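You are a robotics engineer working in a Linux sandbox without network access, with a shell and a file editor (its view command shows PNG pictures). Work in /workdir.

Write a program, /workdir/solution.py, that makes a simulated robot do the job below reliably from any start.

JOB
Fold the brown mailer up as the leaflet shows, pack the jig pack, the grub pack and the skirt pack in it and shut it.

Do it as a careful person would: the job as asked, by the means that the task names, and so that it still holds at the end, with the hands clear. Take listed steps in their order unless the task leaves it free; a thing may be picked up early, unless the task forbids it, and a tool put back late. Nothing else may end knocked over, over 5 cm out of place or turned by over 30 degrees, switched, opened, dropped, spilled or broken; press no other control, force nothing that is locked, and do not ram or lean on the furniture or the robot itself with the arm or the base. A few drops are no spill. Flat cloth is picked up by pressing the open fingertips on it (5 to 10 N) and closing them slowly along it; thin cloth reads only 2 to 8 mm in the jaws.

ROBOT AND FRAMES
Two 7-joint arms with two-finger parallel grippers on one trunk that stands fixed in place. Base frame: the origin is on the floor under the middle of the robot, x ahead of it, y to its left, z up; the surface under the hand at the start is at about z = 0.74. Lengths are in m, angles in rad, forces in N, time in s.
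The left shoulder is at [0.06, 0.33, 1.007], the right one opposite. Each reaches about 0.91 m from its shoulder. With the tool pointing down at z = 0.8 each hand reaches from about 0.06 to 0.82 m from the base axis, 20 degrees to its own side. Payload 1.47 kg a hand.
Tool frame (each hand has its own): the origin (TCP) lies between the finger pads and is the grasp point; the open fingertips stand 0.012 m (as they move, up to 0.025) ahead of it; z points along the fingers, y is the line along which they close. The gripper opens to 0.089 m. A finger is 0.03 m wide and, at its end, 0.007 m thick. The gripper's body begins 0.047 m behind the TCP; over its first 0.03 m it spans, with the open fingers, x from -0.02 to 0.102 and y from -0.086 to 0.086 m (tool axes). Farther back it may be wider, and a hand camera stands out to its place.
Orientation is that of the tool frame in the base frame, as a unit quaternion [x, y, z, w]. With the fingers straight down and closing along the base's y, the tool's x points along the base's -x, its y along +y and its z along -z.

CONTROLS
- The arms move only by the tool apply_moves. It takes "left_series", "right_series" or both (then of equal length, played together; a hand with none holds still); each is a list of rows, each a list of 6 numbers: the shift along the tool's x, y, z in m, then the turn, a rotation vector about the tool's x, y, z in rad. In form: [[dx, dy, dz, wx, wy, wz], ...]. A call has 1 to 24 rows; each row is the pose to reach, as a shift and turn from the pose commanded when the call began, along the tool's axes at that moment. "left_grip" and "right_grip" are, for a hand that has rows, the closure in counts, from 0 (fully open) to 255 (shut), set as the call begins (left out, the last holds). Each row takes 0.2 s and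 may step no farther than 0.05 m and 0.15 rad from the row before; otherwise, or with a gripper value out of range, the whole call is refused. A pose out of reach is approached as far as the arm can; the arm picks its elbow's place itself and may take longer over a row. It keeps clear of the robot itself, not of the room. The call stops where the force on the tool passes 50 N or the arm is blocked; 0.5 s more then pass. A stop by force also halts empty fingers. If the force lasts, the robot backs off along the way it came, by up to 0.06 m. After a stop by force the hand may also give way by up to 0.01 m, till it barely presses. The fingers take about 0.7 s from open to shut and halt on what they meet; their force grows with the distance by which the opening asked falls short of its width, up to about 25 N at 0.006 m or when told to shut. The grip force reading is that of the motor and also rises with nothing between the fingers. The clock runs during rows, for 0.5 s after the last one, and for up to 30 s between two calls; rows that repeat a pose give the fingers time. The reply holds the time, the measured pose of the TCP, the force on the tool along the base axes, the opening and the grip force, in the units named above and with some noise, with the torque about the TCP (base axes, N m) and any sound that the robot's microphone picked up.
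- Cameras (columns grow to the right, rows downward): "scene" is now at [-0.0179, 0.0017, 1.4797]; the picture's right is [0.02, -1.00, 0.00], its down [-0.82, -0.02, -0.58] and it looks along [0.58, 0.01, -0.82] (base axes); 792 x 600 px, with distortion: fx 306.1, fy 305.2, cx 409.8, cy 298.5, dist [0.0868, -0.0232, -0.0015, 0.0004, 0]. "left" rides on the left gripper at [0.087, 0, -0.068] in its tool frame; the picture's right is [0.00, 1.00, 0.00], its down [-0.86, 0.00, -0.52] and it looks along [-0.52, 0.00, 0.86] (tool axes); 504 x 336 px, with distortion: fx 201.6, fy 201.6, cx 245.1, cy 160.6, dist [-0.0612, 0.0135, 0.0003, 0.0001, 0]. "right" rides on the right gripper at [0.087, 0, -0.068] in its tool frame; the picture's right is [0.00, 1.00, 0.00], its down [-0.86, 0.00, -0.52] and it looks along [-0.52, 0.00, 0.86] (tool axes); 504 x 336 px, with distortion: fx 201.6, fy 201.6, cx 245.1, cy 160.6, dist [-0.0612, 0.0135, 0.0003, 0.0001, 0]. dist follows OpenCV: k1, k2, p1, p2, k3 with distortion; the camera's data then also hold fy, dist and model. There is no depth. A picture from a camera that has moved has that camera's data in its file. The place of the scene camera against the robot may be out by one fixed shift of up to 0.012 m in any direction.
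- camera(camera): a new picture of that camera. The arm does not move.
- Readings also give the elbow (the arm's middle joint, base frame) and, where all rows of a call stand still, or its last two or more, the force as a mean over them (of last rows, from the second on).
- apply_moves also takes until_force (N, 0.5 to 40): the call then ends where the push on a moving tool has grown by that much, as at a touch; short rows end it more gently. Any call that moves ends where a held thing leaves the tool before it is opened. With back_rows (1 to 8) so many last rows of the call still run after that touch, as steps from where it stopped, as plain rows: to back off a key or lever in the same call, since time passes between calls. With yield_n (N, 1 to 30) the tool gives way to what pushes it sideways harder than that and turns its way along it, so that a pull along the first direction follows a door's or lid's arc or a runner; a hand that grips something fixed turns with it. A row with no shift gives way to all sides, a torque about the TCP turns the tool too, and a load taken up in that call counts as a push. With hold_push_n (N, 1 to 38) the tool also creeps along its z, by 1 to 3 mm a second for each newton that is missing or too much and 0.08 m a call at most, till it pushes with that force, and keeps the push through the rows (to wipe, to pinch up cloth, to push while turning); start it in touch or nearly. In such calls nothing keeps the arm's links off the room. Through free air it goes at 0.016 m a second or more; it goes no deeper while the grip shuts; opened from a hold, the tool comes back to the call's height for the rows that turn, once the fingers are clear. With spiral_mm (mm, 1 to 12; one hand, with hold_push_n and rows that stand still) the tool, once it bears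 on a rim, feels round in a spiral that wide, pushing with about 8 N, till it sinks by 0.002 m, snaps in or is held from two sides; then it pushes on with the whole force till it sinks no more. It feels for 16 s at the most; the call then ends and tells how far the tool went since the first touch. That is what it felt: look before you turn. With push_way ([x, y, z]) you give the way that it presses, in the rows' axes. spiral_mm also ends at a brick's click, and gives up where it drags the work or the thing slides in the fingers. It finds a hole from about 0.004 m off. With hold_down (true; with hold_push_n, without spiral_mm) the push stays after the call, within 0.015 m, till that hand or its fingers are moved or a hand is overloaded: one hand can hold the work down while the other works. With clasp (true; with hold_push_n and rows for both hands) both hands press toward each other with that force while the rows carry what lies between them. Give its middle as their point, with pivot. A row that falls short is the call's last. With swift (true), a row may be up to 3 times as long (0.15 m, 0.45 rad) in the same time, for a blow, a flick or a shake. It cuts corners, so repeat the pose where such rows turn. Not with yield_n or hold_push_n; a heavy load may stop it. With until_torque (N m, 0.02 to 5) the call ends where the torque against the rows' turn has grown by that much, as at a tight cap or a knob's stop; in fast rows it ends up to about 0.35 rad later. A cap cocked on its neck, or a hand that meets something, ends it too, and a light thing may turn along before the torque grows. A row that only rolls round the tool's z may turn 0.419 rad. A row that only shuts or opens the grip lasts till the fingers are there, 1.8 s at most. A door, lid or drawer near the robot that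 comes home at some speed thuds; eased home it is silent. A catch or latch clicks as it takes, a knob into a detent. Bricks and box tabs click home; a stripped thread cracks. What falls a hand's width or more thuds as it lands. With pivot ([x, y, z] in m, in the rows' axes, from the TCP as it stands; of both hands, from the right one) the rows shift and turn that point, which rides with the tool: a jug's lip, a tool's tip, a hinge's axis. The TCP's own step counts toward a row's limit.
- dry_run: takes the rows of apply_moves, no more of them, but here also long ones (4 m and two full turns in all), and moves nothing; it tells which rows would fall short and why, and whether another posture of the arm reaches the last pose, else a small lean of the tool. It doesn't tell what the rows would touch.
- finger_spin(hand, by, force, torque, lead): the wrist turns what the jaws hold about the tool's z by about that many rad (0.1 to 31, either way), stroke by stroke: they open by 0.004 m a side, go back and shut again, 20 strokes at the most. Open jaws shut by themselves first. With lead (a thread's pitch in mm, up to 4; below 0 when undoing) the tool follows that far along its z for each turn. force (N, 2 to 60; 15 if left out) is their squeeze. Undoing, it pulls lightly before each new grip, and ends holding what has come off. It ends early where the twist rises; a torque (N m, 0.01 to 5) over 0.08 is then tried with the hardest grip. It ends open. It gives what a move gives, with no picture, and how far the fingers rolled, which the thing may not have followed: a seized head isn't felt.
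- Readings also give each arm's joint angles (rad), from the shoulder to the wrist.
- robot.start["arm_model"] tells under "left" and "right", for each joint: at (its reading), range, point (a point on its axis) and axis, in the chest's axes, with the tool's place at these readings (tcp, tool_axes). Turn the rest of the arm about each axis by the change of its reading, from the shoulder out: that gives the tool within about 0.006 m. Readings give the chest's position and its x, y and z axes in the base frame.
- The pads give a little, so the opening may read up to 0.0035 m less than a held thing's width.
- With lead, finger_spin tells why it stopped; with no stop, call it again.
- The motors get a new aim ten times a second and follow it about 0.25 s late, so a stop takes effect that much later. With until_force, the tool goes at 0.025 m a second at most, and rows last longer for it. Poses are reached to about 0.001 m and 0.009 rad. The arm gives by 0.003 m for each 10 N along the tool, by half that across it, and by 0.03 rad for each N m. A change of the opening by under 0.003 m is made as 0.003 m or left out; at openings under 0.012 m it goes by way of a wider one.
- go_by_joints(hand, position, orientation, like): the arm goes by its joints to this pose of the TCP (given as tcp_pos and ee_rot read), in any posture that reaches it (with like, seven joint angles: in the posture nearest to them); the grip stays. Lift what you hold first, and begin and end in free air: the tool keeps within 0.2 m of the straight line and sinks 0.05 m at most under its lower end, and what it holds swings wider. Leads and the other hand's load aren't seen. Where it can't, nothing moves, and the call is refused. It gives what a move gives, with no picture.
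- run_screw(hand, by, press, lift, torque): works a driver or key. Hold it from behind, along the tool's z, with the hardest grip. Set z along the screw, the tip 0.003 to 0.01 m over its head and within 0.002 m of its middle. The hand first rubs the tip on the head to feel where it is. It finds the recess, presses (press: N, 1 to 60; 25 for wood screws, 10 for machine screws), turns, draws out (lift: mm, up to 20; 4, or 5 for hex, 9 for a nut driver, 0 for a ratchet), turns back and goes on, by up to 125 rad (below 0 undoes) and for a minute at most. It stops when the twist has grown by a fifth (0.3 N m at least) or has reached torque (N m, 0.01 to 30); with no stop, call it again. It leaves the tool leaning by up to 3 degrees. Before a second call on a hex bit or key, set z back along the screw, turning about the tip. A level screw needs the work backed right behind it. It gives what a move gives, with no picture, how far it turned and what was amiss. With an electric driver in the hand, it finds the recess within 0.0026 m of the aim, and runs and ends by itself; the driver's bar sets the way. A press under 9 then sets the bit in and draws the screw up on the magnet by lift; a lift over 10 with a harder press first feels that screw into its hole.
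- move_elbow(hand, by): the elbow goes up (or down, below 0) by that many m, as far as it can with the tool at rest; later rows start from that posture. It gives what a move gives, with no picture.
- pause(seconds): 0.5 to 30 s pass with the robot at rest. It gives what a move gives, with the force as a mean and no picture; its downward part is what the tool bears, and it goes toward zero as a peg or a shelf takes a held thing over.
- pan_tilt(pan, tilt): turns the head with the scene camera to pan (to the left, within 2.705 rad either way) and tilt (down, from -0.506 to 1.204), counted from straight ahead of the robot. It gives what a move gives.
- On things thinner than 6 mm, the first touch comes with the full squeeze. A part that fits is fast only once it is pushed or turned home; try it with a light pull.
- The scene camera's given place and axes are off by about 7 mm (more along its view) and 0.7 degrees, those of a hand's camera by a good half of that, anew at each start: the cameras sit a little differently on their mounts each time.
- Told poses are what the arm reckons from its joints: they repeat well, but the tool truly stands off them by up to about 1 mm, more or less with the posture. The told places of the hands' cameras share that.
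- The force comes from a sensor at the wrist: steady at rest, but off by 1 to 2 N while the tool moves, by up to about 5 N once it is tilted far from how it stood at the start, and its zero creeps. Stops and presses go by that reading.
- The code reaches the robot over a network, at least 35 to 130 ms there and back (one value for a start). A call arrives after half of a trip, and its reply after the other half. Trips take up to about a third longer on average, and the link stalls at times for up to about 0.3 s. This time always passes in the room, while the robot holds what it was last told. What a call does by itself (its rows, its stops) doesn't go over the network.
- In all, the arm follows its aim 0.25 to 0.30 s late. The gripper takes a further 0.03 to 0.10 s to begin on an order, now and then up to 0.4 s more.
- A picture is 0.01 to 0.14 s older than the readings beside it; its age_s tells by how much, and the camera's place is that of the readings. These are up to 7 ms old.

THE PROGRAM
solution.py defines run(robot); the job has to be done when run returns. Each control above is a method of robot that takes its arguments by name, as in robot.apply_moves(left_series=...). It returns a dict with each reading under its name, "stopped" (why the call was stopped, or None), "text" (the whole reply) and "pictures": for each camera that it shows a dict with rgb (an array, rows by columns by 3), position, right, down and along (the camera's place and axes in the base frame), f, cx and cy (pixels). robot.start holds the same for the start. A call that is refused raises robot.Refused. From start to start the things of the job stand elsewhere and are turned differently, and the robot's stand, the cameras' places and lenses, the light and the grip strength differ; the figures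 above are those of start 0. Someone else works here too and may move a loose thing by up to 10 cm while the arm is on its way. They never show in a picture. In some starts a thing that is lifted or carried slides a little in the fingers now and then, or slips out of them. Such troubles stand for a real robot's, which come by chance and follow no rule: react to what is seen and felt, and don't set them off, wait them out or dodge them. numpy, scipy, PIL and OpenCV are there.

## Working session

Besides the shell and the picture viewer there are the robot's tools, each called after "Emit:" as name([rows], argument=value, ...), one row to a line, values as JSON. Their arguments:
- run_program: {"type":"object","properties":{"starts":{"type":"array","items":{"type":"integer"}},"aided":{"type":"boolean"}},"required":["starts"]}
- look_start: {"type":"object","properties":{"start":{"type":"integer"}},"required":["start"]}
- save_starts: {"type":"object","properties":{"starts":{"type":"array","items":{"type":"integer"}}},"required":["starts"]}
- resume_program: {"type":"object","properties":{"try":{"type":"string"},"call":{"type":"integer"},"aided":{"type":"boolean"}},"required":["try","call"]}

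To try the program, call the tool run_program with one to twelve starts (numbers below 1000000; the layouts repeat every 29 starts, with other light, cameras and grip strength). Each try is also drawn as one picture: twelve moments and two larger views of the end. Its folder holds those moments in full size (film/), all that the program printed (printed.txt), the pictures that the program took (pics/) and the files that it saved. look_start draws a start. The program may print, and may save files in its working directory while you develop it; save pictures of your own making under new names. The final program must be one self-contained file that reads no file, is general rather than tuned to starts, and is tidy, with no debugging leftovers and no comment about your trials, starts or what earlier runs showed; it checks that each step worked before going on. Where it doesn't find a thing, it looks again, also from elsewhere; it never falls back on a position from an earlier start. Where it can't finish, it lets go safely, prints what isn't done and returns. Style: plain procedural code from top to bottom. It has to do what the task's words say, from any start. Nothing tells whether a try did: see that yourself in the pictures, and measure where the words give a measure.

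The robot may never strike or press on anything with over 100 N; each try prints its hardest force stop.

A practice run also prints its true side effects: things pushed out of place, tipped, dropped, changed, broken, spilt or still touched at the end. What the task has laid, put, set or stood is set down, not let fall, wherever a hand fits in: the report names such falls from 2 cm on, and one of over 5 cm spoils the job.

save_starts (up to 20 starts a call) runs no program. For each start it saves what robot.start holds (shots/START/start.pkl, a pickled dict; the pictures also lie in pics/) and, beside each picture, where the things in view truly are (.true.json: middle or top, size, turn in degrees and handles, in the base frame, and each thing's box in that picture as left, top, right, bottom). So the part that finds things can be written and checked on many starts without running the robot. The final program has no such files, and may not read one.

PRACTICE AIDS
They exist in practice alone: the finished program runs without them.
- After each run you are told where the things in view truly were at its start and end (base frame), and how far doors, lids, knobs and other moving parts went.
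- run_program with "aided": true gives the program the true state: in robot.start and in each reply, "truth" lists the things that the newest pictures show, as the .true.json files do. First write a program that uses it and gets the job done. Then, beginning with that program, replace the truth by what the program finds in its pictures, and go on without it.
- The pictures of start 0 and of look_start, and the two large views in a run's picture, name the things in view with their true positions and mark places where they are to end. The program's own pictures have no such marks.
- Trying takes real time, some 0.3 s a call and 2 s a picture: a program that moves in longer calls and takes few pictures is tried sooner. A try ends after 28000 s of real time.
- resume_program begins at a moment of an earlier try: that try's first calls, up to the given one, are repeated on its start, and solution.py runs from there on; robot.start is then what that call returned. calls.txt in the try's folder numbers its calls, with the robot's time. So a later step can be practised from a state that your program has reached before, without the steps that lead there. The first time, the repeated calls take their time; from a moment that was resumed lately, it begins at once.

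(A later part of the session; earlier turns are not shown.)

Emit:
run_program(starts=[20,21,22,23,24,25,26,27,28,30,32,34], aided=false)

```text
start 20: the program ran to its end; ended at 782 s after 519 calls; force stops 0; side effects: none; picture: runs/060_start20/film.png
truly, at the start (base frame, m): brown mailer middle [0.542, 0.263, 0.741], turned -78.0 degrees; jig pack middle [0.541, -0.303, 0.76], turned -47.0 degrees; brown mailer inside top [0.546, 0.264, 0.743], turned -78.0 degrees; grub pack middle [0.597, -0.245, 0.76], turned -44.0 degrees; skirt pack middle [0.652, -0.188, 0.76], turned -41.0 degrees; brown mailer front wall middle [0.441, 0.242, 0.741], turned to 0.0 degrees (shut 90.0, open 0.0); brown mailer right front ear middle [0.47, 0.11, 0.741], turned to -0.0 degrees (shut 90.0, open 0.0); brown mailer left front ear middle [0.415, 0.374, 0.741], turned to -0.0 degrees (shut 90.0, open 0.0); brown mailer right outer wall middle [0.572, 0.121, 0.741], turned to 0.0 degrees (shut 90.0, open 0.0); brown mailer right wall top middle [0.58, 0.082, 0.741], turned to 0.0 degrees (shut 90.0, open 0.0); brown mailer left outer wall middle [0.512, 0.405, 0.741], turned to 0.0 degrees (shut 90.0, open 0.0); order board middle [0.597, -0.245, 0.746], turned -44.0 degrees; brown mailer right inner wall middle [0.588, 0.044, 0.741], turned to 0.0 degrees (shut 90.0, open 0.0); brown mailer back wall middle [0.643, 0.284, 0.741], turned to -0.0 degrees (shut 90.0, open 0.0); brown mailer left wall top middle [0.504, 0.444, 0.741], turned to 0.0 degrees (shut 90.0, open 0.0); brown mailer right back ear middle [0.669, 0.152, 0.741], turned to 0.0 degrees (shut 90.0, open 0.0)
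truly, at the end (base frame, m): brown mailer right wall top middle [0.47, 0.043, 0.815], turned to 84.0 degrees (shut 90.0, open 0.0); brown mailer left wall top middle [0.471, 0.253, 0.815], turned to 84.5 degrees (shut 90.0, open 0.0); brown mailer right lid wing middle [0.471, 0.05, 0.785], turned to 89.2 degrees (shut 90.0, open 0.0); brown mailer right outer wall middle [0.47, 0.039, 0.778], turned to 89.7 degrees (shut 90.0, open 0.0); brown mailer right inner wall middle [0.47, 0.046, 0.779], turned to 95.4 degrees (shut 90.0, open 0.0); brown mailer left lid wing middle [0.472, 0.245, 0.785], turned to 89.2 degrees (shut 90.0, open 0.0); brown mailer left outer wall middle [0.471, 0.256, 0.778], turned to 89.7 degrees (shut 90.0, open 0.0); brown mailer left inner wall middle [0.471, 0.249, 0.779], turned to 95.0 degrees (shut 90.0, open 0.0); brown mailer lid middle [0.471, 0.148, 0.812], turned to 90.9 degrees (shut 90.0, open 0.0); brown mailer back wall middle [0.537, 0.148, 0.778], turned to 91.0 degrees (shut 90.0, open 0.0); brown mailer front wall middle [0.404, 0.148, 0.778], turned to 89.5 degrees (shut 90.0, open 0.0); order board middle [0.597, -0.245, 0.746], turned -44.0 degrees
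truly, parts that move: brown mailer front wall turns from 90 (shut) to 0 (open) degrees: 0 at the start, 0 to 141.7 on the way, 89.5 at the end; brown mailer right front ear turns from 90 (shut) to 0 (open) degrees: -0 at the start, -13.7 to 163.6 on the way, 89.6 at the end; brown mailer left front ear turns from 90 (shut) to 0 (open) degrees: -0 at the start, -13.7 to 163.6 on the way, 89.6 at the end; brown mailer right outer wall turns from 90 (shut) to 0 (open) degrees: 0 at the start, -2.4 to 90.3 on the way, 89.7 at the end; brown mailer right wall top turns from 90 (shut) to 0 (open) degrees: 0 at the start, -0.3 to 98.2 on the way, 84 at the end; brown mailer left outer wall turns from 90 (shut) to 0 (open) degrees: 0 at the start, 0 to 90.3 on the way, 89.7 at the end; brown mailer right inner wall turns from 90 (shut) to 0 (open) degrees: 0 at the start, -0.1 to 109.3 on the way, 95.4 at the end; brown mailer back wall turns from 90 (shut) to 0 (open) degrees: -0 at the start, -0 to 138.4 on the way, 91 at the end
The mailer is folded, packed and shut.

start 21: the program ran to its end; ended at 857 s after 554 calls; force stops 0; side effects: none; picture: runs/060_start21/film.png
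truly, at the start (base frame, m): brown mailer middle [0.526, 0.12, 0.741], turned -90.0 degrees; jig pack middle [0.599, -0.208, 0.76], turned 180.0 degrees; brown mailer inside top [0.53, 0.12, 0.743], turned -90.0 degrees; grub pack middle [0.603, -0.288, 0.76], turned -177.0 degrees; skirt pack middle [0.607, -0.368, 0.76], turned -174.0 degrees; brown mailer front wall middle [0.423, 0.12, 0.741], turned to 0.0 degrees (shut 90.0, open 0.0); brown mailer right front ear middle [0.424, -0.015, 0.741], turned to -0.0 degrees (shut 90.0, open 0.0); brown mailer right outer wall middle [0.526, -0.025, 0.741], turned to 0.0 degrees (shut 90.0, open 0.0); brown mailer right wall top middle [0.526, -0.065, 0.741], turned to 0.0 degrees (shut 90.0, open 0.0); brown mailer left front ear middle [0.424, 0.255, 0.741], turned to -0.0 degrees (shut 90.0, open 0.0); brown mailer back wall middle [0.629, 0.12, 0.741], turned to -0.0 degrees (shut 90.0, open 0.0); brown mailer left outer wall middle [0.526, 0.265, 0.741], turned to 0.0 degrees (shut 90.0, open 0.0); brown mailer right back ear middle [0.628, -0.015, 0.741], turned to 0.0 degrees (shut 90.0, open 0.0); brown mailer right inner wall middle [0.526, -0.104, 0.741], turned to 0.0 degrees (shut 90.0, open 0.0); brown mailer left wall top middle [0.526, 0.305, 0.741], turned to 0.0 degrees (shut 90.0, open 0.0); brown mailer left back ear middle [0.628, 0.255, 0.741], turned to 0.0 degrees (shut 90.0, open 0.0)
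truly, at the end (base frame, m): brown mailer right wall top middle [0.472, 0.047, 0.815], turned to 84.0 degrees (shut 90.0, open 0.0); brown mailer left wall top middle [0.477, 0.257, 0.815], turned to 85.0 degrees (shut 90.0, open 0.0); brown mailer right lid wing middle [0.473, 0.055, 0.784], turned to 89.2 degrees (shut 90.0, open 0.0); brown mailer right outer wall middle [0.472, 0.043, 0.778], turned to 89.7 degrees (shut 90.0, open 0.0); brown mailer right inner wall middle [0.472, 0.051, 0.779], turned to 95.4 degrees (shut 90.0, open 0.0); brown mailer left lid wing middle [0.478, 0.249, 0.784], turned to 89.2 degrees (shut 90.0, open 0.0); brown mailer left outer wall middle [0.477, 0.26, 0.778], turned to 89.6 degrees (shut 90.0, open 0.0); brown mailer left inner wall middle [0.477, 0.253, 0.779], turned to 94.5 degrees (shut 90.0, open 0.0); brown mailer lid middle [0.475, 0.152, 0.812], turned to 91.4 degrees (shut 90.0, open 0.0); brown mailer back wall middle [0.54, 0.15, 0.778], turned to 91.0 degrees (shut 90.0, open 0.0); brown mailer front wall middle [0.408, 0.154, 0.778], turned to 89.4 degrees (shut 90.0, open 0.0); order board middle [0.603, -0.288, 0.746], turned -177.0 degrees
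truly, parts that move: brown mailer front wall turns from 90 (shut) to 0 (open) degrees: 0 at the start, 0 to 143.2 on the way, 89.4 at the end; brown mailer right front ear turns from 90 (shut) to 0 (open) degrees: -0 at the start, -18 to 164.1 on the way, 89.6 at the end; brown mailer right outer wall turns from 90 (shut) to 0 (open) degrees: 0 at the start, -2.2 to 90.2 on the way, 89.7 at the end; brown mailer right wall top turns from 90 (shut) to 0 (open) degrees: 0 at the start, -0.5 to 98.7 on the way, 84 at the end; brown mailer left front ear turns from 90 (shut) to 0 (open) degrees: -0 at the start, -18 to 162.9 on the way, 89.6 at the end; brown mailer back wall turns from 90 (shut) to 0 (open) degrees: -0 at the start, -0 to 144.7 on the way, 91 at the end; brown mailer left outer wall turns from 90 (shut) to 0 (open) degrees: 0 at the start, 0 to 90 on the way, 89.6 at the end; brown mailer right back ear turns from 90 (shut) to 0 (open) degrees: 0 at the start, -19.1 to 154.4 on the way, 89.6 at the end
Trying again to pack the grub pack: no pack is between the fingers
The mailer is folded, packed and shut.

start 22: the program ran to its end; ended at 774 s after 510 calls; force stops 0; side effects: none; picture: runs/060_start22/film.png
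truly, at the start (base frame, m): brown mailer middle [0.509, 0.239, 0.741], turned -94.0 degrees; jig pack middle [0.585, -0.167, 0.76], turned -160.0 degrees; brown mailer inside top [0.513, 0.239, 0.743], turned -94.0 degrees; grub pack middle [0.616, -0.241, 0.76], turned -157.0 degrees; skirt pack middle [0.647, -0.314, 0.76], turned -154.0 degrees; order board middle [0.616, -0.241, 0.746], turned -157.0 degrees; brown mailer right front ear middle [0.399, 0.111, 0.741], turned to -0.0 degrees (shut 90.0, open 0.0); brown mailer right outer wall middle [0.5, 0.094, 0.741], turned to 0.0 degrees (shut 90.0, open 0.0); brown mailer front wall middle [0.406, 0.246, 0.741], turned to 0.0 degrees (shut 90.0, open 0.0); brown mailer right wall top middle [0.497, 0.055, 0.741], turned to 0.0 degrees (shut 90.0, open 0.0); brown mailer right inner wall middle [0.495, 0.016, 0.741], turned to 0.0 degrees (shut 90.0, open 0.0); brown mailer right back ear middle [0.602, 0.098, 0.741], turned to 0.0 degrees (shut 90.0, open 0.0); brown mailer back wall middle [0.612, 0.233, 0.741], turned to -0.0 degrees (shut 90.0, open 0.0); brown mailer left front ear middle [0.416, 0.381, 0.741], turned to -0.0 degrees (shut 90.0, open 0.0); brown mailer left outer wall middle [0.518, 0.384, 0.741], turned to 0.0 degrees (shut 90.0, open 0.0); brown mailer right lid wing middle [0.706, 0.102, 0.741], turned to 0.0 degrees (shut 90.0, open 0.0)
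truly, at the end (base frame, m): brown mailer right wall top middle [0.472, 0.045, 0.815], turned to 84.2 degrees (shut 90.0, open 0.0); brown mailer left wall top middle [0.481, 0.256, 0.815], turned to 84.5 degrees (shut 90.0, open 0.0); brown mailer right lid wing middle [0.473, 0.053, 0.784], turned to 89.2 degrees (shut 90.0, open 0.0); brown mailer right outer wall middle [0.472, 0.042, 0.778], turned to 89.7 degrees (shut 90.0, open 0.0); brown mailer right inner wall middle [0.472, 0.049, 0.779], turned to 95.2 degrees (shut 90.0, open 0.0); brown mailer left lid wing middle [0.481, 0.248, 0.784], turned to 89.2 degrees (shut 90.0, open 0.0); brown mailer left outer wall middle [0.481, 0.259, 0.778], turned to 89.7 degrees (shut 90.0, open 0.0); brown mailer left inner wall middle [0.48, 0.252, 0.779], turned to 94.9 degrees (shut 90.0, open 0.0); brown mailer lid middle [0.477, 0.151, 0.812], turned to 91.4 degrees (shut 90.0, open 0.0); brown mailer back wall middle [0.542, 0.148, 0.778], turned to 91.0 degrees (shut 90.0, open 0.0); brown mailer front wall middle [0.41, 0.153, 0.778], turned to 89.5 degrees (shut 90.0, open 0.0); order board middle [0.616, -0.241, 0.746], turned -157.0 degrees
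truly, parts that move: brown mailer right front ear turns from 90 (shut) to 0 (open) degrees: -0 at the start, -16.8 to 163.3 on the way, 89.6 at the end; brown mailer right outer wall turns from 90 (shut) to 0 (open) degrees: 0 at the start, -2.2 to 90.3 on the way, 89.7 at the end; brown mailer front wall turns from 90 (shut) to 0 (open) degrees: 0 at the start, 0 to 142.7 on the way, 89.5 at the end; brown mailer right wall top turns from 90 (shut) to 0 (open) degrees: 0 at the start, -0.6 to 98.8 on the way, 84.2 at the end; brown mailer right inner wall turns from 90 (shut) to 0 (open) degrees: 0 at the start, -0.3 to 109.7 on the way, 95.2 at the end; brown mailer right back ear turns from 90 (shut) to 0 (open) degrees: 0 at the start, -10.8 to 154.5 on the way, 89.6 at the end; brown mailer back wall turns from 90 (shut) to 0 (open) degrees: -0 at the start, -0 to 141.2 on the way, 91 at the end; brown mailer left front ear turns from 90 (shut) to 0 (open) degrees: -0 at the start, -16.8 to 161.8 on the way, 89.6 at the end
The mailer is folded, packed and shut.

start 23: the program ran to its end; ended at 827 s after 543 calls; force stops 0; side effects: none; picture: runs/060_start23/film.png
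truly, at the start (base frame, m): brown mailer middle [0.499, 0.157, 0.741], turned -62.0 degrees; jig pack middle [0.512, -0.176, 0.76], turned -129.0 degrees; brown mailer inside top [0.502, 0.159, 0.743], turned -62.0 degrees; grub pack middle [0.577, -0.223, 0.76], turned -126.0 degrees; skirt pack middle [0.642, -0.269, 0.76], turned -122.0 degrees; brown mailer left outer wall middle [0.43, 0.285, 0.741], turned to 0.0 degrees (shut 90.0, open 0.0); brown mailer front wall middle [0.408, 0.108, 0.741], turned to 0.0 degrees (shut 90.0, open 0.0); brown mailer left front ear middle [0.345, 0.228, 0.741], turned to -0.0 degrees (shut 90.0, open 0.0); brown mailer left wall top middle [0.411, 0.32, 0.741], turned to 0.0 degrees (shut 90.0, open 0.0); brown mailer back wall middle [0.59, 0.206, 0.741], turned to -0.0 degrees (shut 90.0, open 0.0); brown mailer left back ear middle [0.524, 0.324, 0.741], turned to 0.0 degrees (shut 90.0, open 0.0); brown mailer right front ear middle [0.473, -0.01, 0.741], turned to -0.0 degrees (shut 90.0, open 0.0); brown mailer left inner wall middle [0.393, 0.354, 0.741], turned to 0.0 degrees (shut 90.0, open 0.0); order board middle [0.577, -0.223, 0.746], turned -126.0 degrees; brown mailer right outer wall middle [0.568, 0.03, 0.741], turned to 0.0 degrees (shut 90.0, open 0.0); brown mailer lid middle [0.679, 0.254, 0.741], turned to 0.0 degrees (shut 90.0, open 0.0)
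truly, at the end (base frame, m): brown mailer right wall top middle [0.474, 0.047, 0.815], turned to 82.3 degrees (shut 90.0, open 0.0); brown mailer left wall top middle [0.479, 0.257, 0.815], turned to 84.0 degrees (shut 90.0, open 0.0); brown mailer right lid wing middle [0.475, 0.055, 0.784], turned to 89.2 degrees (shut 90.0, open 0.0); brown mailer right outer wall middle [0.474, 0.043, 0.778], turned to 89.7 degrees (shut 90.0, open 0.0); brown mailer right inner wall middle [0.474, 0.051, 0.779], turned to 97.1 degrees (shut 90.0, open 0.0); brown mailer left lid wing middle [0.48, 0.249, 0.784], turned to 89.2 degrees (shut 90.0, open 0.0); brown mailer left outer wall middle [0.479, 0.26, 0.778], turned to 89.7 degrees (shut 90.0, open 0.0); brown mailer left inner wall middle [0.479, 0.253, 0.779], turned to 95.4 degrees (shut 90.0, open 0.0); brown mailer lid middle [0.477, 0.152, 0.812], turned to 91.4 degrees (shut 90.0, open 0.0); brown mailer back wall middle [0.542, 0.15, 0.778], turned to 91.0 degrees (shut 90.0, open 0.0); brown mailer front wall middle [0.41, 0.154, 0.778], turned to 89.5 degrees (shut 90.0, open 0.0); order board middle [0.577, -0.223, 0.746], turned -126.0 degrees
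truly, parts that move: brown mailer left outer wall turns from 90 (shut) to 0 (open) degrees: 0 at the start, 0 to 90 on the way, 89.7 at the end; brown mailer front wall turns from 90 (shut) to 0 (open) degrees: 0 at the start, 0 to 142.5 on the way, 89.5 at the end; brown mailer left front ear turns from 90 (shut) to 0 (open) degrees: -0 at the start, -16.1 to 162.4 on the way, 89.6 at the end; brown mailer left wall top turns from 90 (shut) to 0 (open) degrees: 0 at the start, -0.2 to 98.4 on the way, 84 at the end; brown mailer back wall turns from 90 (shut) to 0 (open) degrees: -0 at the start, -0 to 139.2 on the way, 91 at the end; brown mailer left back ear turns from 90 (shut) to 0 (open) degrees: 0 at the start, -6.8 to 156.2 on the way, 89.6 at the end; brown mailer right front ear turns from 90 (shut) to 0 (open) degrees: -0 at the start, -16.1 to 163.5 on the way, 89.6 at the end; brown mailer left inner wall turns from 90 (shut) to 0 (open) degrees: 0 at the start, -0.2 to 109 on the way, 95.4 at the end
The mailer is folded, packed and shut.

start 24: the program ran to its end; ended at 590 s after 439 calls; force stops 0; side effects: none; picture: runs/060_start24/film.png
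truly, at the start (base frame, m): brown mailer middle [0.548, 0.26, 0.741], turned -89.0 degrees; jig pack middle [0.602, -0.17, 0.76], turned -126.0 degrees; brown mailer inside top [0.552, 0.26, 0.743], turned -89.0 degrees; grub pack middle [0.67, -0.213, 0.76], turned -122.0 degrees; skirt pack middle [0.737, -0.256, 0.76], turned -119.0 degrees; brown mailer front wall middle [0.445, 0.259, 0.741], turned to 0.0 degrees (shut 90.0, open 0.0); brown mailer right front ear middle [0.448, 0.124, 0.741], turned to -0.0 degrees (shut 90.0, open 0.0); brown mailer left front ear middle [0.445, 0.394, 0.741], turned to -0.0 degrees (shut 90.0, open 0.0); brown mailer right outer wall middle [0.55, 0.115, 0.741], turned to 0.0 degrees (shut 90.0, open 0.0); brown mailer left outer wall middle [0.546, 0.405, 0.741], turned to 0.0 degrees (shut 90.0, open 0.0); brown mailer back wall middle [0.651, 0.261, 0.741], turned to -0.0 degrees (shut 90.0, open 0.0); brown mailer right wall top middle [0.55, 0.075, 0.741], turned to 0.0 degrees (shut 90.0, open 0.0); brown mailer left wall top middle [0.546, 0.445, 0.741], turned to 0.0 degrees (shut 90.0, open 0.0); brown mailer right inner wall middle [0.551, 0.036, 0.741], turned to 0.0 degrees (shut 90.0, open 0.0); brown mailer right back ear middle [0.651, 0.126, 0.741], turned to 0.0 degrees (shut 90.0, open 0.0); brown mailer left back ear middle [0.648, 0.396, 0.741], turned to 0.0 degrees (shut 90.0, open 0.0)
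truly, at the end (base frame, m): brown mailer middle [0.459, 0.149, 0.741], turned -90.0 degrees; jig pack middle [0.468, 0.206, 0.751], turned -1.0 degrees; brown mailer inside top [0.463, 0.149, 0.743], turned -90.0 degrees; grub pack middle [0.465, 0.092, 0.751], turned 0.0 degrees; skirt pack middle [0.737, -0.256, 0.76], turned -119.0 degrees; brown mailer right lid wing middle [0.525, 0.024, 0.88], turned to 1.0 degrees (shut 90.0, open 0.0); brown mailer left lid wing middle [0.525, 0.274, 0.88], turned to 0.1 degrees (shut 90.0, open 0.0); brown mailer tuck flap middle [0.525, 0.149, 0.977], turned to 0.0 degrees (shut 90.0, open 0.0); brown mailer right wall top middle [0.459, 0.044, 0.815], turned to 83.8 degrees (shut 90.0, open 0.0); brown mailer lid middle [0.525, 0.149, 0.879], turned to 0.2 degrees (shut 90.0, open 0.0); brown mailer left wall top middle [0.459, 0.254, 0.815], turned to 83.8 degrees (shut 90.0, open 0.0); brown mailer right outer wall middle [0.459, 0.04, 0.778], turned to 89.7 degrees (shut 90.0, open 0.0); brown mailer right inner wall middle [0.459, 0.048, 0.779], turned to 95.6 degrees (shut 90.0, open 0.0); brown mailer left outer wall middle [0.459, 0.258, 0.778], turned to 89.7 degrees (shut 90.0, open 0.0); brown mailer left inner wall middle [0.459, 0.25, 0.779], turned to 95.7 degrees (shut 90.0, open 0.0); brown mailer back wall middle [0.526, 0.149, 0.778], turned to 90.2 degrees (shut 90.0, open 0.0)
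truly, parts that move: brown mailer front wall turns from 90 (shut) to 0 (open) degrees: 0 at the start, 0 to 142.5 on the way, 90.1 at the end; brown mailer right front ear turns from 90 (shut) to 0 (open) degrees: -0 at the start, -16.3 to 162.4 on the way, 89.6 at the end; brown mailer left front ear turns from 90 (shut) to 0 (open) degrees: -0 at the start, -16.3 to 162.3 on the way, 89.6 at the end; brown mailer right outer wall turns from 90 (shut) to 0 (open) degrees: 0 at the start, -2.3 to 90.3 on the way, 89.7 at the end; brown mailer left outer wall turns from 90 (shut) to 0 (open) degrees: 0 at the start, 0 to 90 on the way, 89.7 at the end; brown mailer back wall turns from 90 (shut) to 0 (open) degrees: -0 at the start, -0 to 138.7 on the way, 90.2 at the end; brown mailer right wall top turns from 90 (shut) to 0 (open) degrees: 0 at the start, -0.3 to 98.8 on the way, 83.8 at the end; brown mailer left wall top turns from 90 (shut) to 0 (open) degrees: 0 at the start, 0 to 98.2 on the way, 83.8 at the end
Trying again to pack the skirt pack: the right arm found no way to its pose
Trying again to pack the skirt pack: the right arm found no way to its pose
Trying again to pack the skirt pack: the right arm found no way to its pose
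Trying again to pack the skirt pack: the right arm found no way to its pose
Stopped, as could not pack the skirt pack. Not done: packing, shutting the lid.

start 25: the program ran to its end; ended at 854 s after 550 calls; force stops 0; side effects: none; picture: runs/060_start25/film.png
truly, at the start (base frame, m): brown mailer middle [0.476, 0.12, 0.741], turned -90.0 degrees; jig pack middle [0.503, -0.393, 0.76], turned -5.0 degrees; brown mailer inside top [0.48, 0.12, 0.743], turned -90.0 degrees; grub pack middle [0.506, -0.313, 0.76], turned -2.0 degrees; skirt pack middle [0.509, -0.233, 0.76], turned 1.0 degrees; order board middle [0.506, -0.313, 0.746], turned -2.0 degrees; brown mailer right inner wall middle [0.476, -0.104, 0.741], turned to 0.0 degrees (shut 90.0, open 0.0); brown mailer front wall middle [0.373, 0.12, 0.741], turned to 0.0 degrees (shut 90.0, open 0.0); brown mailer right front ear middle [0.374, -0.015, 0.741], turned to -0.0 degrees (shut 90.0, open 0.0); brown mailer right wall top middle [0.476, -0.065, 0.741], turned to 0.0 degrees (shut 90.0, open 0.0); brown mailer right outer wall middle [0.476, -0.025, 0.741], turned to 0.0 degrees (shut 90.0, open 0.0); brown mailer left front ear middle [0.374, 0.255, 0.741], turned to -0.0 degrees (shut 90.0, open 0.0); brown mailer back wall middle [0.579, 0.12, 0.741], turned to -0.0 degrees (shut 90.0, open 0.0); brown mailer right back ear middle [0.578, -0.015, 0.741], turned to 0.0 degrees (shut 90.0, open 0.0); brown mailer left outer wall middle [0.476, 0.265, 0.741], turned to 0.0 degrees (shut 90.0, open 0.0); brown mailer left wall top middle [0.476, 0.305, 0.741], turned to 0.0 degrees (shut 90.0, open 0.0)
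truly, at the end (base frame, m): brown mailer right wall top middle [0.473, 0.045, 0.815], turned to 83.1 degrees (shut 90.0, open 0.0); brown mailer left wall top middle [0.476, 0.255, 0.815], turned to 84.0 degrees (shut 90.0, open 0.0); brown mailer right lid wing middle [0.473, 0.053, 0.785], turned to 89.2 degrees (shut 90.0, open 0.0); brown mailer right outer wall middle [0.473, 0.042, 0.778], turned to 89.7 degrees (shut 90.0, open 0.0); brown mailer right inner wall middle [0.473, 0.049, 0.779], turned to 96.3 degrees (shut 90.0, open 0.0); brown mailer left lid wing middle [0.476, 0.248, 0.785], turned to 89.2 degrees (shut 90.0, open 0.0); brown mailer left outer wall middle [0.476, 0.259, 0.778], turned to 89.7 degrees (shut 90.0, open 0.0); brown mailer left inner wall middle [0.476, 0.252, 0.779], turned to 95.5 degrees (shut 90.0, open 0.0); brown mailer lid middle [0.475, 0.15, 0.812], turned to 90.9 degrees (shut 90.0, open 0.0); brown mailer back wall middle [0.54, 0.149, 0.778], turned to 91.0 degrees (shut 90.0, open 0.0); brown mailer front wall middle [0.408, 0.151, 0.778], turned to 89.5 degrees (shut 90.0, open 0.0); order board middle [0.506, -0.313, 0.746], turned -2.0 degrees; blue t-shirt middle [0.703, 0.637, 0.77], its own corners (two of the hem, then the upper outer ends) [[0.738, 0.75, 0.743], [0.646, 0.642, 0.742], [0.661, 0.629, 0.754], [0.778, 0.676, 0.741]], the middle of its top edge [0.675, 0.575, 0.745], 19% lying open
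truly, parts that move: brown mailer right inner wall turns from 90 (shut) to 0 (open) degrees: 0 at the start, -0.3 to 109.6 on the way, 96.3 at the end; brown mailer front wall turns from 90 (shut) to 0 (open) degrees: 0 at the start, 0 to 142.7 on the way, 89.5 at the end; brown mailer right front ear turns from 90 (shut) to 0 (open) degrees: -0 at the start, -16.9 to 164 on the way, 89.6 at the end; brown mailer right wall top turns from 90 (shut) to 0 (open) degrees: 0 at the start, -0.5 to 98 on the way, 83.1 at the end; brown mailer right outer wall turns from 90 (shut) to 0 (open) degrees: 0 at the start, -2.2 to 90.3 on the way, 89.7 at the end; brown mailer left front ear turns from 90 (shut) to 0 (open) degrees: -0 at the start, -16.9 to 162.2 on the way, 89.6 at the end; brown mailer back wall turns from 90 (shut) to 0 (open) degrees: -0 at the start, -0 to 141.5 on the way, 91 at the end; brown mailer right back ear turns from 90 (shut) to 0 (open) degrees: 0 at the start, -11.5 to 156.6 on the way, 89.6 at the end
The mailer is folded, packed and shut.

start 26: the program ran to its end; ended at 789 s after 517 calls; force stops 0; side effects: none; picture: runs/060_start26/film.png
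truly, at the start (base frame, m): brown mailer middle [0.452, 0.214, 0.741], turned -100.0 degrees; jig pack middle [0.322, -0.249, 0.76], turned -89.0 degrees; brown mailer inside top [0.456, 0.213, 0.743], turned -100.0 degrees; grub pack middle [0.402, -0.243, 0.76], turned -86.0 degrees; skirt pack middle [0.481, -0.238, 0.76], turned -83.0 degrees; order board middle [0.402, -0.243, 0.746], turned -86.0 degrees; brown mailer right front ear middle [0.328, 0.099, 0.741], turned to -0.0 degrees (shut 90.0, open 0.0); brown mailer right outer wall middle [0.426, 0.071, 0.741], turned to 0.0 degrees (shut 90.0, open 0.0); brown mailer right wall top middle [0.419, 0.032, 0.741], turned to 0.0 degrees (shut 90.0, open 0.0); brown mailer front wall middle [0.351, 0.232, 0.741], turned to 0.0 degrees (shut 90.0, open 0.0); brown mailer right inner wall middle [0.412, -0.007, 0.741], turned to 0.0 degrees (shut 90.0, open 0.0); brown mailer right back ear middle [0.528, 0.063, 0.741], turned to 0.0 degrees (shut 90.0, open 0.0); brown mailer back wall middle [0.554, 0.196, 0.741], turned to -0.0 degrees (shut 90.0, open 0.0); brown mailer left front ear middle [0.376, 0.365, 0.741], turned to -0.0 degrees (shut 90.0, open 0.0); brown mailer left outer wall middle [0.478, 0.357, 0.741], turned to 0.0 degrees (shut 90.0, open 0.0); brown mailer right lid wing middle [0.632, 0.055, 0.741], turned to 0.0 degrees (shut 90.0, open 0.0)
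truly, at the end (base frame, m): brown mailer right wall top middle [0.465, 0.048, 0.815], turned to 82.6 degrees (shut 90.0, open 0.0); brown mailer left wall top middle [0.475, 0.258, 0.815], turned to 84.6 degrees (shut 90.0, open 0.0); brown mailer right lid wing middle [0.466, 0.055, 0.785], turned to 89.2 degrees (shut 90.0, open 0.0); brown mailer right outer wall middle [0.465, 0.044, 0.778], turned to 89.7 degrees (shut 90.0, open 0.0); brown mailer right inner wall middle [0.465, 0.051, 0.779], turned to 96.8 degrees (shut 90.0, open 0.0); brown mailer left lid wing middle [0.475, 0.25, 0.785], turned to 89.2 degrees (shut 90.0, open 0.0); brown mailer left outer wall middle [0.475, 0.261, 0.778], turned to 89.7 degrees (shut 90.0, open 0.0); brown mailer left inner wall middle [0.475, 0.254, 0.779], turned to 94.8 degrees (shut 90.0, open 0.0); brown mailer lid middle [0.47, 0.153, 0.812], turned to 90.9 degrees (shut 90.0, open 0.0); brown mailer back wall middle [0.536, 0.15, 0.778], turned to 91.0 degrees (shut 90.0, open 0.0); brown mailer front wall middle [0.403, 0.156, 0.778], turned to 89.5 degrees (shut 90.0, open 0.0); order board middle [0.402, -0.243, 0.746], turned -86.0 degrees; blue t-shirt middle [0.654, 0.687, 0.77], its own corners (two of the hem, then the upper outer ends) [[0.688, 0.8, 0.743], [0.596, 0.692, 0.742], [0.611, 0.678, 0.754], [0.729, 0.726, 0.741]], the middle of its top edge [0.625, 0.624, 0.745], 19% lying open
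truly, parts that move: brown mailer right front ear turns from 90 (shut) to 0 (open) degrees: -0 at the start, -14.9 to 166 on the way, 89.6 at the end; brown mailer right outer wall turns from 90 (shut) to 0 (open) degrees: 0 at the start, -2.3 to 90.3 on the way, 89.7 at the end; brown mailer right wall top turns from 90 (shut) to 0 (open) degrees: 0 at the start, -0.3 to 98.3 on the way, 82.6 at the end; brown mailer front wall turns from 90 (shut) to 0 (open) degrees: 0 at the start, 0 to 142.3 on the way, 89.5 at the end; brown mailer right inner wall turns from 90 (shut) to 0 (open) degrees: 0 at the start, -0.1 to 109.4 on the way, 96.8 at the end; brown mailer right back ear turns from 90 (shut) to 0 (open) degrees: 0 at the start, -15.8 to 155.5 on the way, 89.6 at the end; brown mailer back wall turns from 90 (shut) to 0 (open) degrees: -0 at the start, -0 to 143.3 on the way, 91 at the end; brown mailer left front ear turns from 90 (shut) to 0 (open) degrees: -0 at the start, -14.9 to 162.8 on the way, 89.6 at the end
The mailer is folded, packed and shut.

start 27: the program ran to its end; ended at 789 s after 534 calls; force stops 0; side effects: none; picture: runs/060_start27/film.png
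truly, at the start (base frame, m): brown mailer middle [0.536, 0.184, 0.741], turned -133.0 degrees; jig pack middle [0.536, -0.258, 0.76], turned 67.0 degrees; brown mailer inside top [0.539, 0.181, 0.743], turned -133.0 degrees; grub pack middle [0.46, -0.232, 0.76], turned 71.0 degrees; skirt pack middle [0.385, -0.205, 0.76], turned 74.0 degrees; brown mailer right outer wall middle [0.436, 0.079, 0.741], turned to 0.0 degrees (shut 90.0, open 0.0); brown mailer right front ear middle [0.369, 0.156, 0.741], turned to -0.0 degrees (shut 90.0, open 0.0); brown mailer right wall top middle [0.409, 0.05, 0.741], turned to 0.0 degrees (shut 90.0, open 0.0); brown mailer right inner wall middle [0.382, 0.021, 0.741], turned to 0.0 degrees (shut 90.0, open 0.0); brown mailer front wall middle [0.461, 0.255, 0.741], turned to 0.0 degrees (shut 90.0, open 0.0); brown mailer right back ear middle [0.517, 0.016, 0.741], turned to 0.0 degrees (shut 90.0, open 0.0); brown mailer back wall middle [0.611, 0.113, 0.741], turned to -0.0 degrees (shut 90.0, open 0.0); order board middle [0.46, -0.232, 0.746], turned 71.0 degrees; brown mailer right lid wing middle [0.599, -0.048, 0.741], turned to 0.0 degrees (shut 90.0, open 0.0); brown mailer left front ear middle [0.555, 0.352, 0.741], turned to -0.0 degrees (shut 90.0, open 0.0); brown mailer left outer wall middle [0.636, 0.289, 0.741], turned to 0.0 degrees (shut 90.0, open 0.0)
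truly, at the end (base frame, m): brown mailer right wall top middle [0.469, 0.045, 0.815], turned to 84.0 degrees (shut 90.0, open 0.0); brown mailer left wall top middle [0.474, 0.256, 0.815], turned to 85.1 degrees (shut 90.0, open 0.0); brown mailer right lid wing middle [0.47, 0.053, 0.784], turned to 89.2 degrees (shut 90.0, open 0.0); brown mailer right outer wall middle [0.469, 0.042, 0.778], turned to 89.7 degrees (shut 90.0, open 0.0); brown mailer right inner wall middle [0.469, 0.049, 0.779], turned to 95.4 degrees (shut 90.0, open 0.0); brown mailer left lid wing middle [0.475, 0.248, 0.784], turned to 89.2 degrees (shut 90.0, open 0.0); brown mailer left outer wall middle [0.474, 0.259, 0.778], turned to 89.6 degrees (shut 90.0, open 0.0); brown mailer left inner wall middle [0.474, 0.252, 0.779], turned to 94.3 degrees (shut 90.0, open 0.0); brown mailer lid middle [0.472, 0.151, 0.812], turned to 91.4 degrees (shut 90.0, open 0.0); brown mailer back wall middle [0.538, 0.149, 0.778], turned to 91.0 degrees (shut 90.0, open 0.0); brown mailer front wall middle [0.405, 0.152, 0.778], turned to 89.5 degrees (shut 90.0, open 0.0); order board middle [0.46, -0.232, 0.746], turned 71.0 degrees
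truly, parts that move: brown mailer right outer wall turns from 90 (shut) to 0 (open) degrees: 0 at the start, -1.8 to 90.3 on the way, 89.7 at the end; brown mailer right front ear turns from 90 (shut) to 0 (open) degrees: -0 at the start, -14.3 to 165.8 on the way, 89.6 at the end; brown mailer right wall top turns from 90 (shut) to 0 (open) degrees: 0 at the start, -0.2 to 98.1 on the way, 84 at the end; brown mailer right inner wall turns from 90 (shut) to 0 (open) degrees: 0 at the start, -0.1 to 109.1 on the way, 95.4 at the end; brown mailer front wall turns from 90 (shut) to 0 (open) degrees: 0 at the start, 0 to 142 on the way, 89.5 at the end; brown mailer right back ear turns from 90 (shut) to 0 (open) degrees: 0 at the start, -6.5 to 153.5 on the way, 89.6 at the end; brown mailer back wall turns from 90 (shut) to 0 (open) degrees: -0 at the start, -0 to 138.9 on the way, 91 at the end; brown mailer right lid wing turns from 90 (shut) to 0 (open) degrees: 0 at the start, -0.3 to 95.4 on the way, 89.2 at the end
The mailer is folded, packed and shut.

start 28: the program ran to its end; ended at 856 s after 555 calls; force stops 0; side effects: none; picture: runs/060_start28/film.png
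truly, at the start (base frame, m): brown mailer middle [0.502, 0.177, 0.741], turned -127.0 degrees; jig pack middle [0.643, -0.239, 0.76], turned 55.0 degrees; brown mailer inside top [0.505, 0.175, 0.743], turned -127.0 degrees; grub pack middle [0.574, -0.198, 0.76], turned 58.0 degrees; skirt pack middle [0.506, -0.156, 0.76], turned 62.0 degrees; brown mailer front wall middle [0.42, 0.239, 0.741], turned to 0.0 degrees (shut 90.0, open 0.0); brown mailer right front ear middle [0.339, 0.131, 0.741], turned to -0.0 degrees (shut 90.0, open 0.0); brown mailer right outer wall middle [0.414, 0.062, 0.741], turned to 0.0 degrees (shut 90.0, open 0.0); brown mailer right wall top middle [0.39, 0.03, 0.741], turned to 0.0 degrees (shut 90.0, open 0.0); brown mailer back wall middle [0.584, 0.115, 0.741], turned to -0.0 degrees (shut 90.0, open 0.0); brown mailer left front ear middle [0.503, 0.346, 0.741], turned to -0.0 degrees (shut 90.0, open 0.0); brown mailer right back ear middle [0.501, 0.008, 0.741], turned to 0.0 degrees (shut 90.0, open 0.0); order board middle [0.574, -0.198, 0.746], turned 58.0 degrees; brown mailer right inner wall middle [0.366, -0.002, 0.741], turned to 0.0 degrees (shut 90.0, open 0.0); brown mailer left outer wall middle [0.59, 0.292, 0.741], turned to 0.0 degrees (shut 90.0, open 0.0); brown mailer left wall top middle [0.614, 0.324, 0.741], turned to 0.0 degrees (shut 90.0, open 0.0)
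truly, at the end (base frame, m): brown mailer right wall top middle [0.473, 0.047, 0.815], turned to 84.6 degrees (shut 90.0, open 0.0); brown mailer left wall top middle [0.479, 0.257, 0.815], turned to 84.1 degrees (shut 90.0, open 0.0); brown mailer right lid wing middle [0.474, 0.055, 0.785], turned to 89.2 degrees (shut 90.0, open 0.0); brown mailer right outer wall middle [0.473, 0.043, 0.778], turned to 89.7 degrees (shut 90.0, open 0.0); brown mailer right inner wall middle [0.473, 0.051, 0.779], turned to 94.9 degrees (shut 90.0, open 0.0); brown mailer left lid wing middle [0.479, 0.249, 0.785], turned to 89.2 degrees (shut 90.0, open 0.0); brown mailer left outer wall middle [0.479, 0.26, 0.778], turned to 89.7 degrees (shut 90.0, open 0.0); brown mailer left inner wall middle [0.478, 0.253, 0.779], turned to 95.3 degrees (shut 90.0, open 0.0); brown mailer lid middle [0.476, 0.152, 0.812], turned to 90.9 degrees (shut 90.0, open 0.0); brown mailer back wall middle [0.542, 0.15, 0.778], turned to 91.0 degrees (shut 90.0, open 0.0); brown mailer front wall middle [0.409, 0.154, 0.778], turned to 89.5 degrees (shut 90.0, open 0.0); order board middle [0.589, -0.204, 0.746], turned 54.0 degrees
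truly, parts that move: brown mailer front wall turns from 90 (shut) to 0 (open) degrees: 0 at the start, 0 to 144.2 on the way, 89.5 at the end; brown mailer right front ear turns from 90 (shut) to 0 (open) degrees: -0 at the start, -20.8 to 162.4 on the way, 89.6 at the end; brown mailer right outer wall turns from 90 (shut) to 0 (open) degrees: 0 at the start, -2.3 to 90 on the way, 89.7 at the end; brown mailer right wall top turns from 90 (shut) to 0 (open) degrees: 0 at the start, -0.4 to 99 on the way, 84.6 at the end; brown mailer back wall turns from 90 (shut) to 0 (open) degrees: -0 at the start, -0.6 to 137.9 on the way, 91 at the end; brown mailer left front ear turns from 90 (shut) to 0 (open) degrees: -0 at the start, -20.8 to 160.9 on the way, 89.6 at the end; brown mailer right back ear turns from 90 (shut) to 0 (open) degrees: 0 at the start, -4.9 to 154.2 on the way, 89.6 at the end; brown mailer right inner wall turns from 90 (shut) to 0 (open) degrees: 0 at the start, -0.2 to 109.2 on the way, 94.9 at the end
Trying again to pack the skirt pack: no pack is between the fingers
The mailer is folded, packed and shut.

start 30: the program ran to its end; ended at 796 s after 512 calls; force stops 0; side effects: none; picture: runs/060_start30/film.png
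truly, at the start (base frame, m): brown mailer middle [0.476, 0.17, 0.741], turned -90.0 degrees; jig pack middle [0.393, -0.324, 0.76], turned -45.0 degrees; brown mailer inside top [0.48, 0.17, 0.743], turned -90.0 degrees; grub pack middle [0.446, -0.264, 0.76], turned -42.0 degrees; skirt pack middle [0.499, -0.204, 0.76], turned -38.0 degrees; brown mailer right outer wall middle [0.476, 0.025, 0.741], turned to 0.0 degrees (shut 90.0, open 0.0); brown mailer right front ear middle [0.374, 0.035, 0.741], turned to -0.0 degrees (shut 90.0, open 0.0); brown mailer front wall middle [0.373, 0.17, 0.741], turned to 0.0 degrees (shut 90.0, open 0.0); brown mailer right wall top middle [0.476, -0.015, 0.741], turned to 0.0 degrees (shut 90.0, open 0.0); brown mailer right back ear middle [0.578, 0.035, 0.741], turned to 0.0 degrees (shut 90.0, open 0.0); order board middle [0.446, -0.264, 0.746], turned -42.0 degrees; brown mailer back wall middle [0.579, 0.17, 0.741], turned to -0.0 degrees (shut 90.0, open 0.0); brown mailer right inner wall middle [0.476, -0.054, 0.741], turned to 0.0 degrees (shut 90.0, open 0.0); brown mailer left outer wall middle [0.476, 0.315, 0.741], turned to 0.0 degrees (shut 90.0, open 0.0); brown mailer left front ear middle [0.374, 0.305, 0.741], turned to -0.0 degrees (shut 90.0, open 0.0); brown mailer right lid wing middle [0.681, 0.045, 0.741], turned to 0.0 degrees (shut 90.0, open 0.0)
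truly, at the end (base frame, m): brown mailer right wall top middle [0.474, 0.047, 0.815], turned to 82.7 degrees (shut 90.0, open 0.0); brown mailer left wall top middle [0.482, 0.257, 0.815], turned to 84.8 degrees (shut 90.0, open 0.0); brown mailer right lid wing middle [0.475, 0.055, 0.784], turned to 89.2 degrees (shut 90.0, open 0.0); brown mailer right outer wall middle [0.474, 0.044, 0.778], turned to 89.7 degrees (shut 90.0, open 0.0); brown mailer right inner wall middle [0.475, 0.051, 0.779], turned to 96.7 degrees (shut 90.0, open 0.0); brown mailer left lid wing middle [0.482, 0.249, 0.784], turned to 89.2 degrees (shut 90.0, open 0.0); brown mailer left outer wall middle [0.482, 0.261, 0.778], turned to 89.7 degrees (shut 90.0, open 0.0); brown mailer left inner wall middle [0.482, 0.253, 0.779], turned to 94.6 degrees (shut 90.0, open 0.0); brown mailer lid middle [0.478, 0.152, 0.812], turned to 91.5 degrees (shut 90.0, open 0.0); brown mailer back wall middle [0.544, 0.15, 0.778], turned to 91.0 degrees (shut 90.0, open 0.0); brown mailer front wall middle [0.411, 0.155, 0.778], turned to 89.5 degrees (shut 90.0, open 0.0); order board middle [0.446, -0.264, 0.746], turned -42.0 degrees
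truly, parts that move: brown mailer right outer wall turns from 90 (shut) to 0 (open) degrees: 0 at the start, -2.3 to 90.3 on the way, 89.7 at the end; brown mailer right front ear turns from 90 (shut) to 0 (open) degrees: -0 at the start, -17.4 to 161.8 on the way, 89.6 at the end; brown mailer front wall turns from 90 (shut) to 0 (open) degrees: 0 at the start, 0 to 142.9 on the way, 89.5 at the end; brown mailer right wall top turns from 90 (shut) to 0 (open) degrees: 0 at the start, -0.6 to 98.7 on the way, 82.7 at the end; brown mailer right back ear turns from 90 (shut) to 0 (open) degrees: 0 at the start, -13.8 to 157.8 on the way, 89.6 at the end; brown mailer back wall turns from 90 (shut) to 0 (open) degrees: -0 at the start, -0 to 142.6 on the way, 91 at the end; brown mailer right inner wall turns from 90 (shut) to 0 (open) degrees: 0 at the start, -0.3 to 109.1 on the way, 96.7 at the end; brown mailer left outer wall turns from 90 (shut) to 0 (open) degrees: 0 at the start, 0 to 90 on the way, 89.7 at the end
The mailer is folded, packed and shut.

start 32: the program ran to its end; ended at 770 s after 515 calls; force stops 0; side effects: none; picture: runs/060_start32/film.png
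truly, at the start (base frame, m): brown mailer middle [0.526, 0.17, 0.741], turned -90.0 degrees; jig pack middle [0.634, -0.325, 0.76], turned 13.0 degrees; brown mailer inside top [0.53, 0.17, 0.743], turned -90.0 degrees; grub pack middle [0.611, -0.248, 0.76], turned 17.0 degrees; skirt pack middle [0.589, -0.171, 0.76], turned 20.0 degrees; brown mailer front wall middle [0.423, 0.17, 0.741], turned to 0.0 degrees (shut 90.0, open 0.0); brown mailer right front ear middle [0.424, 0.035, 0.741], turned to -0.0 degrees (shut 90.0, open 0.0); brown mailer right outer wall middle [0.526, 0.025, 0.741], turned to 0.0 degrees (shut 90.0, open 0.0); brown mailer right wall top middle [0.526, -0.015, 0.741], turned to 0.0 degrees (shut 90.0, open 0.0); brown mailer left front ear middle [0.424, 0.305, 0.741], turned to -0.0 degrees (shut 90.0, open 0.0); brown mailer right inner wall middle [0.526, -0.054, 0.741], turned to 0.0 degrees (shut 90.0, open 0.0); order board middle [0.611, -0.248, 0.746], turned 17.0 degrees; brown mailer left outer wall middle [0.526, 0.315, 0.741], turned to 0.0 degrees (shut 90.0, open 0.0); brown mailer right back ear middle [0.628, 0.035, 0.741], turned to 0.0 degrees (shut 90.0, open 0.0); brown mailer back wall middle [0.629, 0.17, 0.741], turned to -0.0 degrees (shut 90.0, open 0.0); brown mailer left wall top middle [0.526, 0.355, 0.741], turned to 0.0 degrees (shut 90.0, open 0.0)
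truly, at the end (base frame, m): brown mailer right wall top middle [0.467, 0.046, 0.815], turned to 83.9 degrees (shut 90.0, open 0.0); brown mailer left wall top middle [0.474, 0.256, 0.815], turned to 84.5 degrees (shut 90.0, open 0.0); brown mailer right lid wing middle [0.468, 0.053, 0.784], turned to 89.2 degrees (shut 90.0, open 0.0); brown mailer right outer wall middle [0.467, 0.042, 0.778], turned to 89.7 degrees (shut 90.0, open 0.0); brown mailer right inner wall middle [0.467, 0.049, 0.779], turned to 95.5 degrees (shut 90.0, open 0.0); brown mailer left lid wing middle [0.475, 0.248, 0.784], turned to 89.2 degrees (shut 90.0, open 0.0); brown mailer left outer wall middle [0.475, 0.259, 0.778], turned to 89.7 degrees (shut 90.0, open 0.0); brown mailer left inner wall middle [0.474, 0.252, 0.779], turned to 95.0 degrees (shut 90.0, open 0.0); brown mailer lid middle [0.471, 0.151, 0.812], turned to 91.4 degrees (shut 90.0, open 0.0); brown mailer back wall middle [0.537, 0.149, 0.778], turned to 91.0 degrees (shut 90.0, open 0.0); brown mailer front wall middle [0.404, 0.153, 0.778], turned to 89.4 degrees (shut 90.0, open 0.0); order board middle [0.611, -0.248, 0.746], turned 17.0 degrees
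truly, parts that move: brown mailer front wall turns from 90 (shut) to 0 (open) degrees: 0 at the start, 0 to 142.1 on the way, 89.4 at the end; brown mailer right front ear turns from 90 (shut) to 0 (open) degrees: -0 at the start, -14.6 to 164.9 on the way, 89.6 at the end; brown mailer right outer wall turns from 90 (shut) to 0 (open) degrees: 0 at the start, -2.2 to 90.3 on the way, 89.7 at the end; brown mailer right wall top turns from 90 (shut) to 0 (open) degrees: 0 at the start, -0.4 to 99.3 on the way, 83.9 at the end; brown mailer left front ear turns from 90 (shut) to 0 (open) degrees: -0 at the start, -14.6 to 160.2 on the way, 89.6 at the end; brown mailer right inner wall turns from 90 (shut) to 0 (open) degrees: 0 at the start, -0.2 to 109.3 on the way, 95.5 at the end; brown mailer left outer wall turns from 90 (shut) to 0 (open) degrees: 0 at the start, 0 to 90.1 on the way, 89.7 at the end; brown mailer right back ear turns from 90 (shut) to 0 (open) degrees: 0 at the start, -8.5 to 155.2 on the way, 89.6 at the end
The mailer is folded, packed and shut.

start 34: the program ran to its end; ended at 765 s after 510 calls; force stops 0; side effects: none; picture: runs/060_start34/film.png
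truly, at the start (base frame, m): brown mailer middle [0.426, 0.17, 0.741], turned -90.0 degrees; jig pack middle [0.595, -0.285, 0.76], turned 54.0 degrees; brown mailer inside top [0.43, 0.17, 0.743], turned -90.0 degrees; grub pack middle [0.527, -0.241, 0.76], turned 57.0 degrees; skirt pack middle [0.46, -0.198, 0.76], turned 60.0 degrees; order board middle [0.527, -0.241, 0.746], turned 57.0 degrees; brown mailer right inner wall middle [0.426, -0.054, 0.741], turned to 0.0 degrees (shut 90.0, open 0.0); brown mailer back wall middle [0.529, 0.17, 0.741], turned to -0.0 degrees (shut 90.0, open 0.0); brown mailer right outer wall middle [0.426, 0.025, 0.741], turned to 0.0 degrees (shut 90.0, open 0.0); brown mailer right wall top middle [0.426, -0.015, 0.741], turned to 0.0 degrees (shut 90.0, open 0.0); brown mailer right back ear middle [0.528, 0.035, 0.741], turned to 0.0 degrees (shut 90.0, open 0.0); brown mailer front wall middle [0.323, 0.17, 0.741], turned to 0.0 degrees (shut 90.0, open 0.0); brown mailer right front ear middle [0.324, 0.035, 0.741], turned to -0.0 degrees (shut 90.0, open 0.0); brown mailer lid middle [0.63, 0.17, 0.741], turned to 0.0 degrees (shut 90.0, open 0.0); brown mailer left outer wall middle [0.426, 0.315, 0.741], turned to 0.0 degrees (shut 90.0, open 0.0); brown mailer left back ear middle [0.528, 0.305, 0.741], turned to 0.0 degrees (shut 90.0, open 0.0)
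truly, at the end (base frame, m): brown mailer right wall top middle [0.472, 0.046, 0.815], turned to 84.2 degrees (shut 90.0, open 0.0); brown mailer left wall top middle [0.477, 0.257, 0.815], turned to 84.3 degrees (shut 90.0, open 0.0); brown mailer right lid wing middle [0.473, 0.054, 0.784], turned to 89.2 degrees (shut 90.0, open 0.0); brown mailer right outer wall middle [0.472, 0.043, 0.778], turned to 89.7 degrees (shut 90.0, open 0.0); brown mailer right inner wall middle [0.472, 0.05, 0.779], turned to 95.3 degrees (shut 90.0, open 0.0); brown mailer left lid wing middle [0.478, 0.249, 0.784], turned to 89.2 degrees (shut 90.0, open 0.0); brown mailer left outer wall middle [0.477, 0.26, 0.778], turned to 89.7 degrees (shut 90.0, open 0.0); brown mailer left inner wall middle [0.477, 0.253, 0.779], turned to 95.1 degrees (shut 90.0, open 0.0); brown mailer lid middle [0.475, 0.152, 0.812], turned to 91.5 degrees (shut 90.0, open 0.0); brown mailer back wall middle [0.54, 0.15, 0.778], turned to 91.0 degrees (shut 90.0, open 0.0); brown mailer front wall middle [0.408, 0.153, 0.778], turned to 89.5 degrees (shut 90.0, open 0.0); order board middle [0.527, -0.241, 0.746], turned 57.0 degrees; blue t-shirt middle [0.653, 0.687, 0.77], its own corners (two of the hem, then the upper outer ends) [[0.688, 0.8, 0.743], [0.596, 0.692, 0.742], [0.611, 0.679, 0.754], [0.728, 0.726, 0.741]], the middle of its top edge [0.625, 0.625, 0.745], 19% lying open
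truly, parts that move: brown mailer right inner wall turns from 90 (shut) to 0 (open) degrees: 0 at the start, -0.1 to 109.4 on the way, 95.3 at the end; brown mailer back wall turns from 90 (shut) to 0 (open) degrees: -0 at the start, -0 to 137.4 on the way, 91 at the end; brown mailer right outer wall turns from 90 (shut) to 0 (open) degrees: 0 at the start, -2.3 to 90.3 on the way, 89.7 at the end; brown mailer right wall top turns from 90 (shut) to 0 (open) degrees: 0 at the start, -0.3 to 98.7 on the way, 84.2 at the end; brown mailer right back ear turns from 90 (shut) to 0 (open) degrees: 0 at the start, -4.2 to 154.4 on the way, 89.6 at the end; brown mailer front wall turns from 90 (shut) to 0 (open) degrees: 0 at the start, 0 to 143.2 on the way, 89.5 at the end; brown mailer right front ear turns from 90 (shut) to 0 (open) degrees: -0 at the start, -18.1 to 161 on the way, 89.6 at the end; brown mailer lid turns from 90 (shut) to 0 (open) degrees: 0 at the start, -1.3 to 91.5 on the way, 91.5 at the end
The mailer is folded, packed and shut.
```

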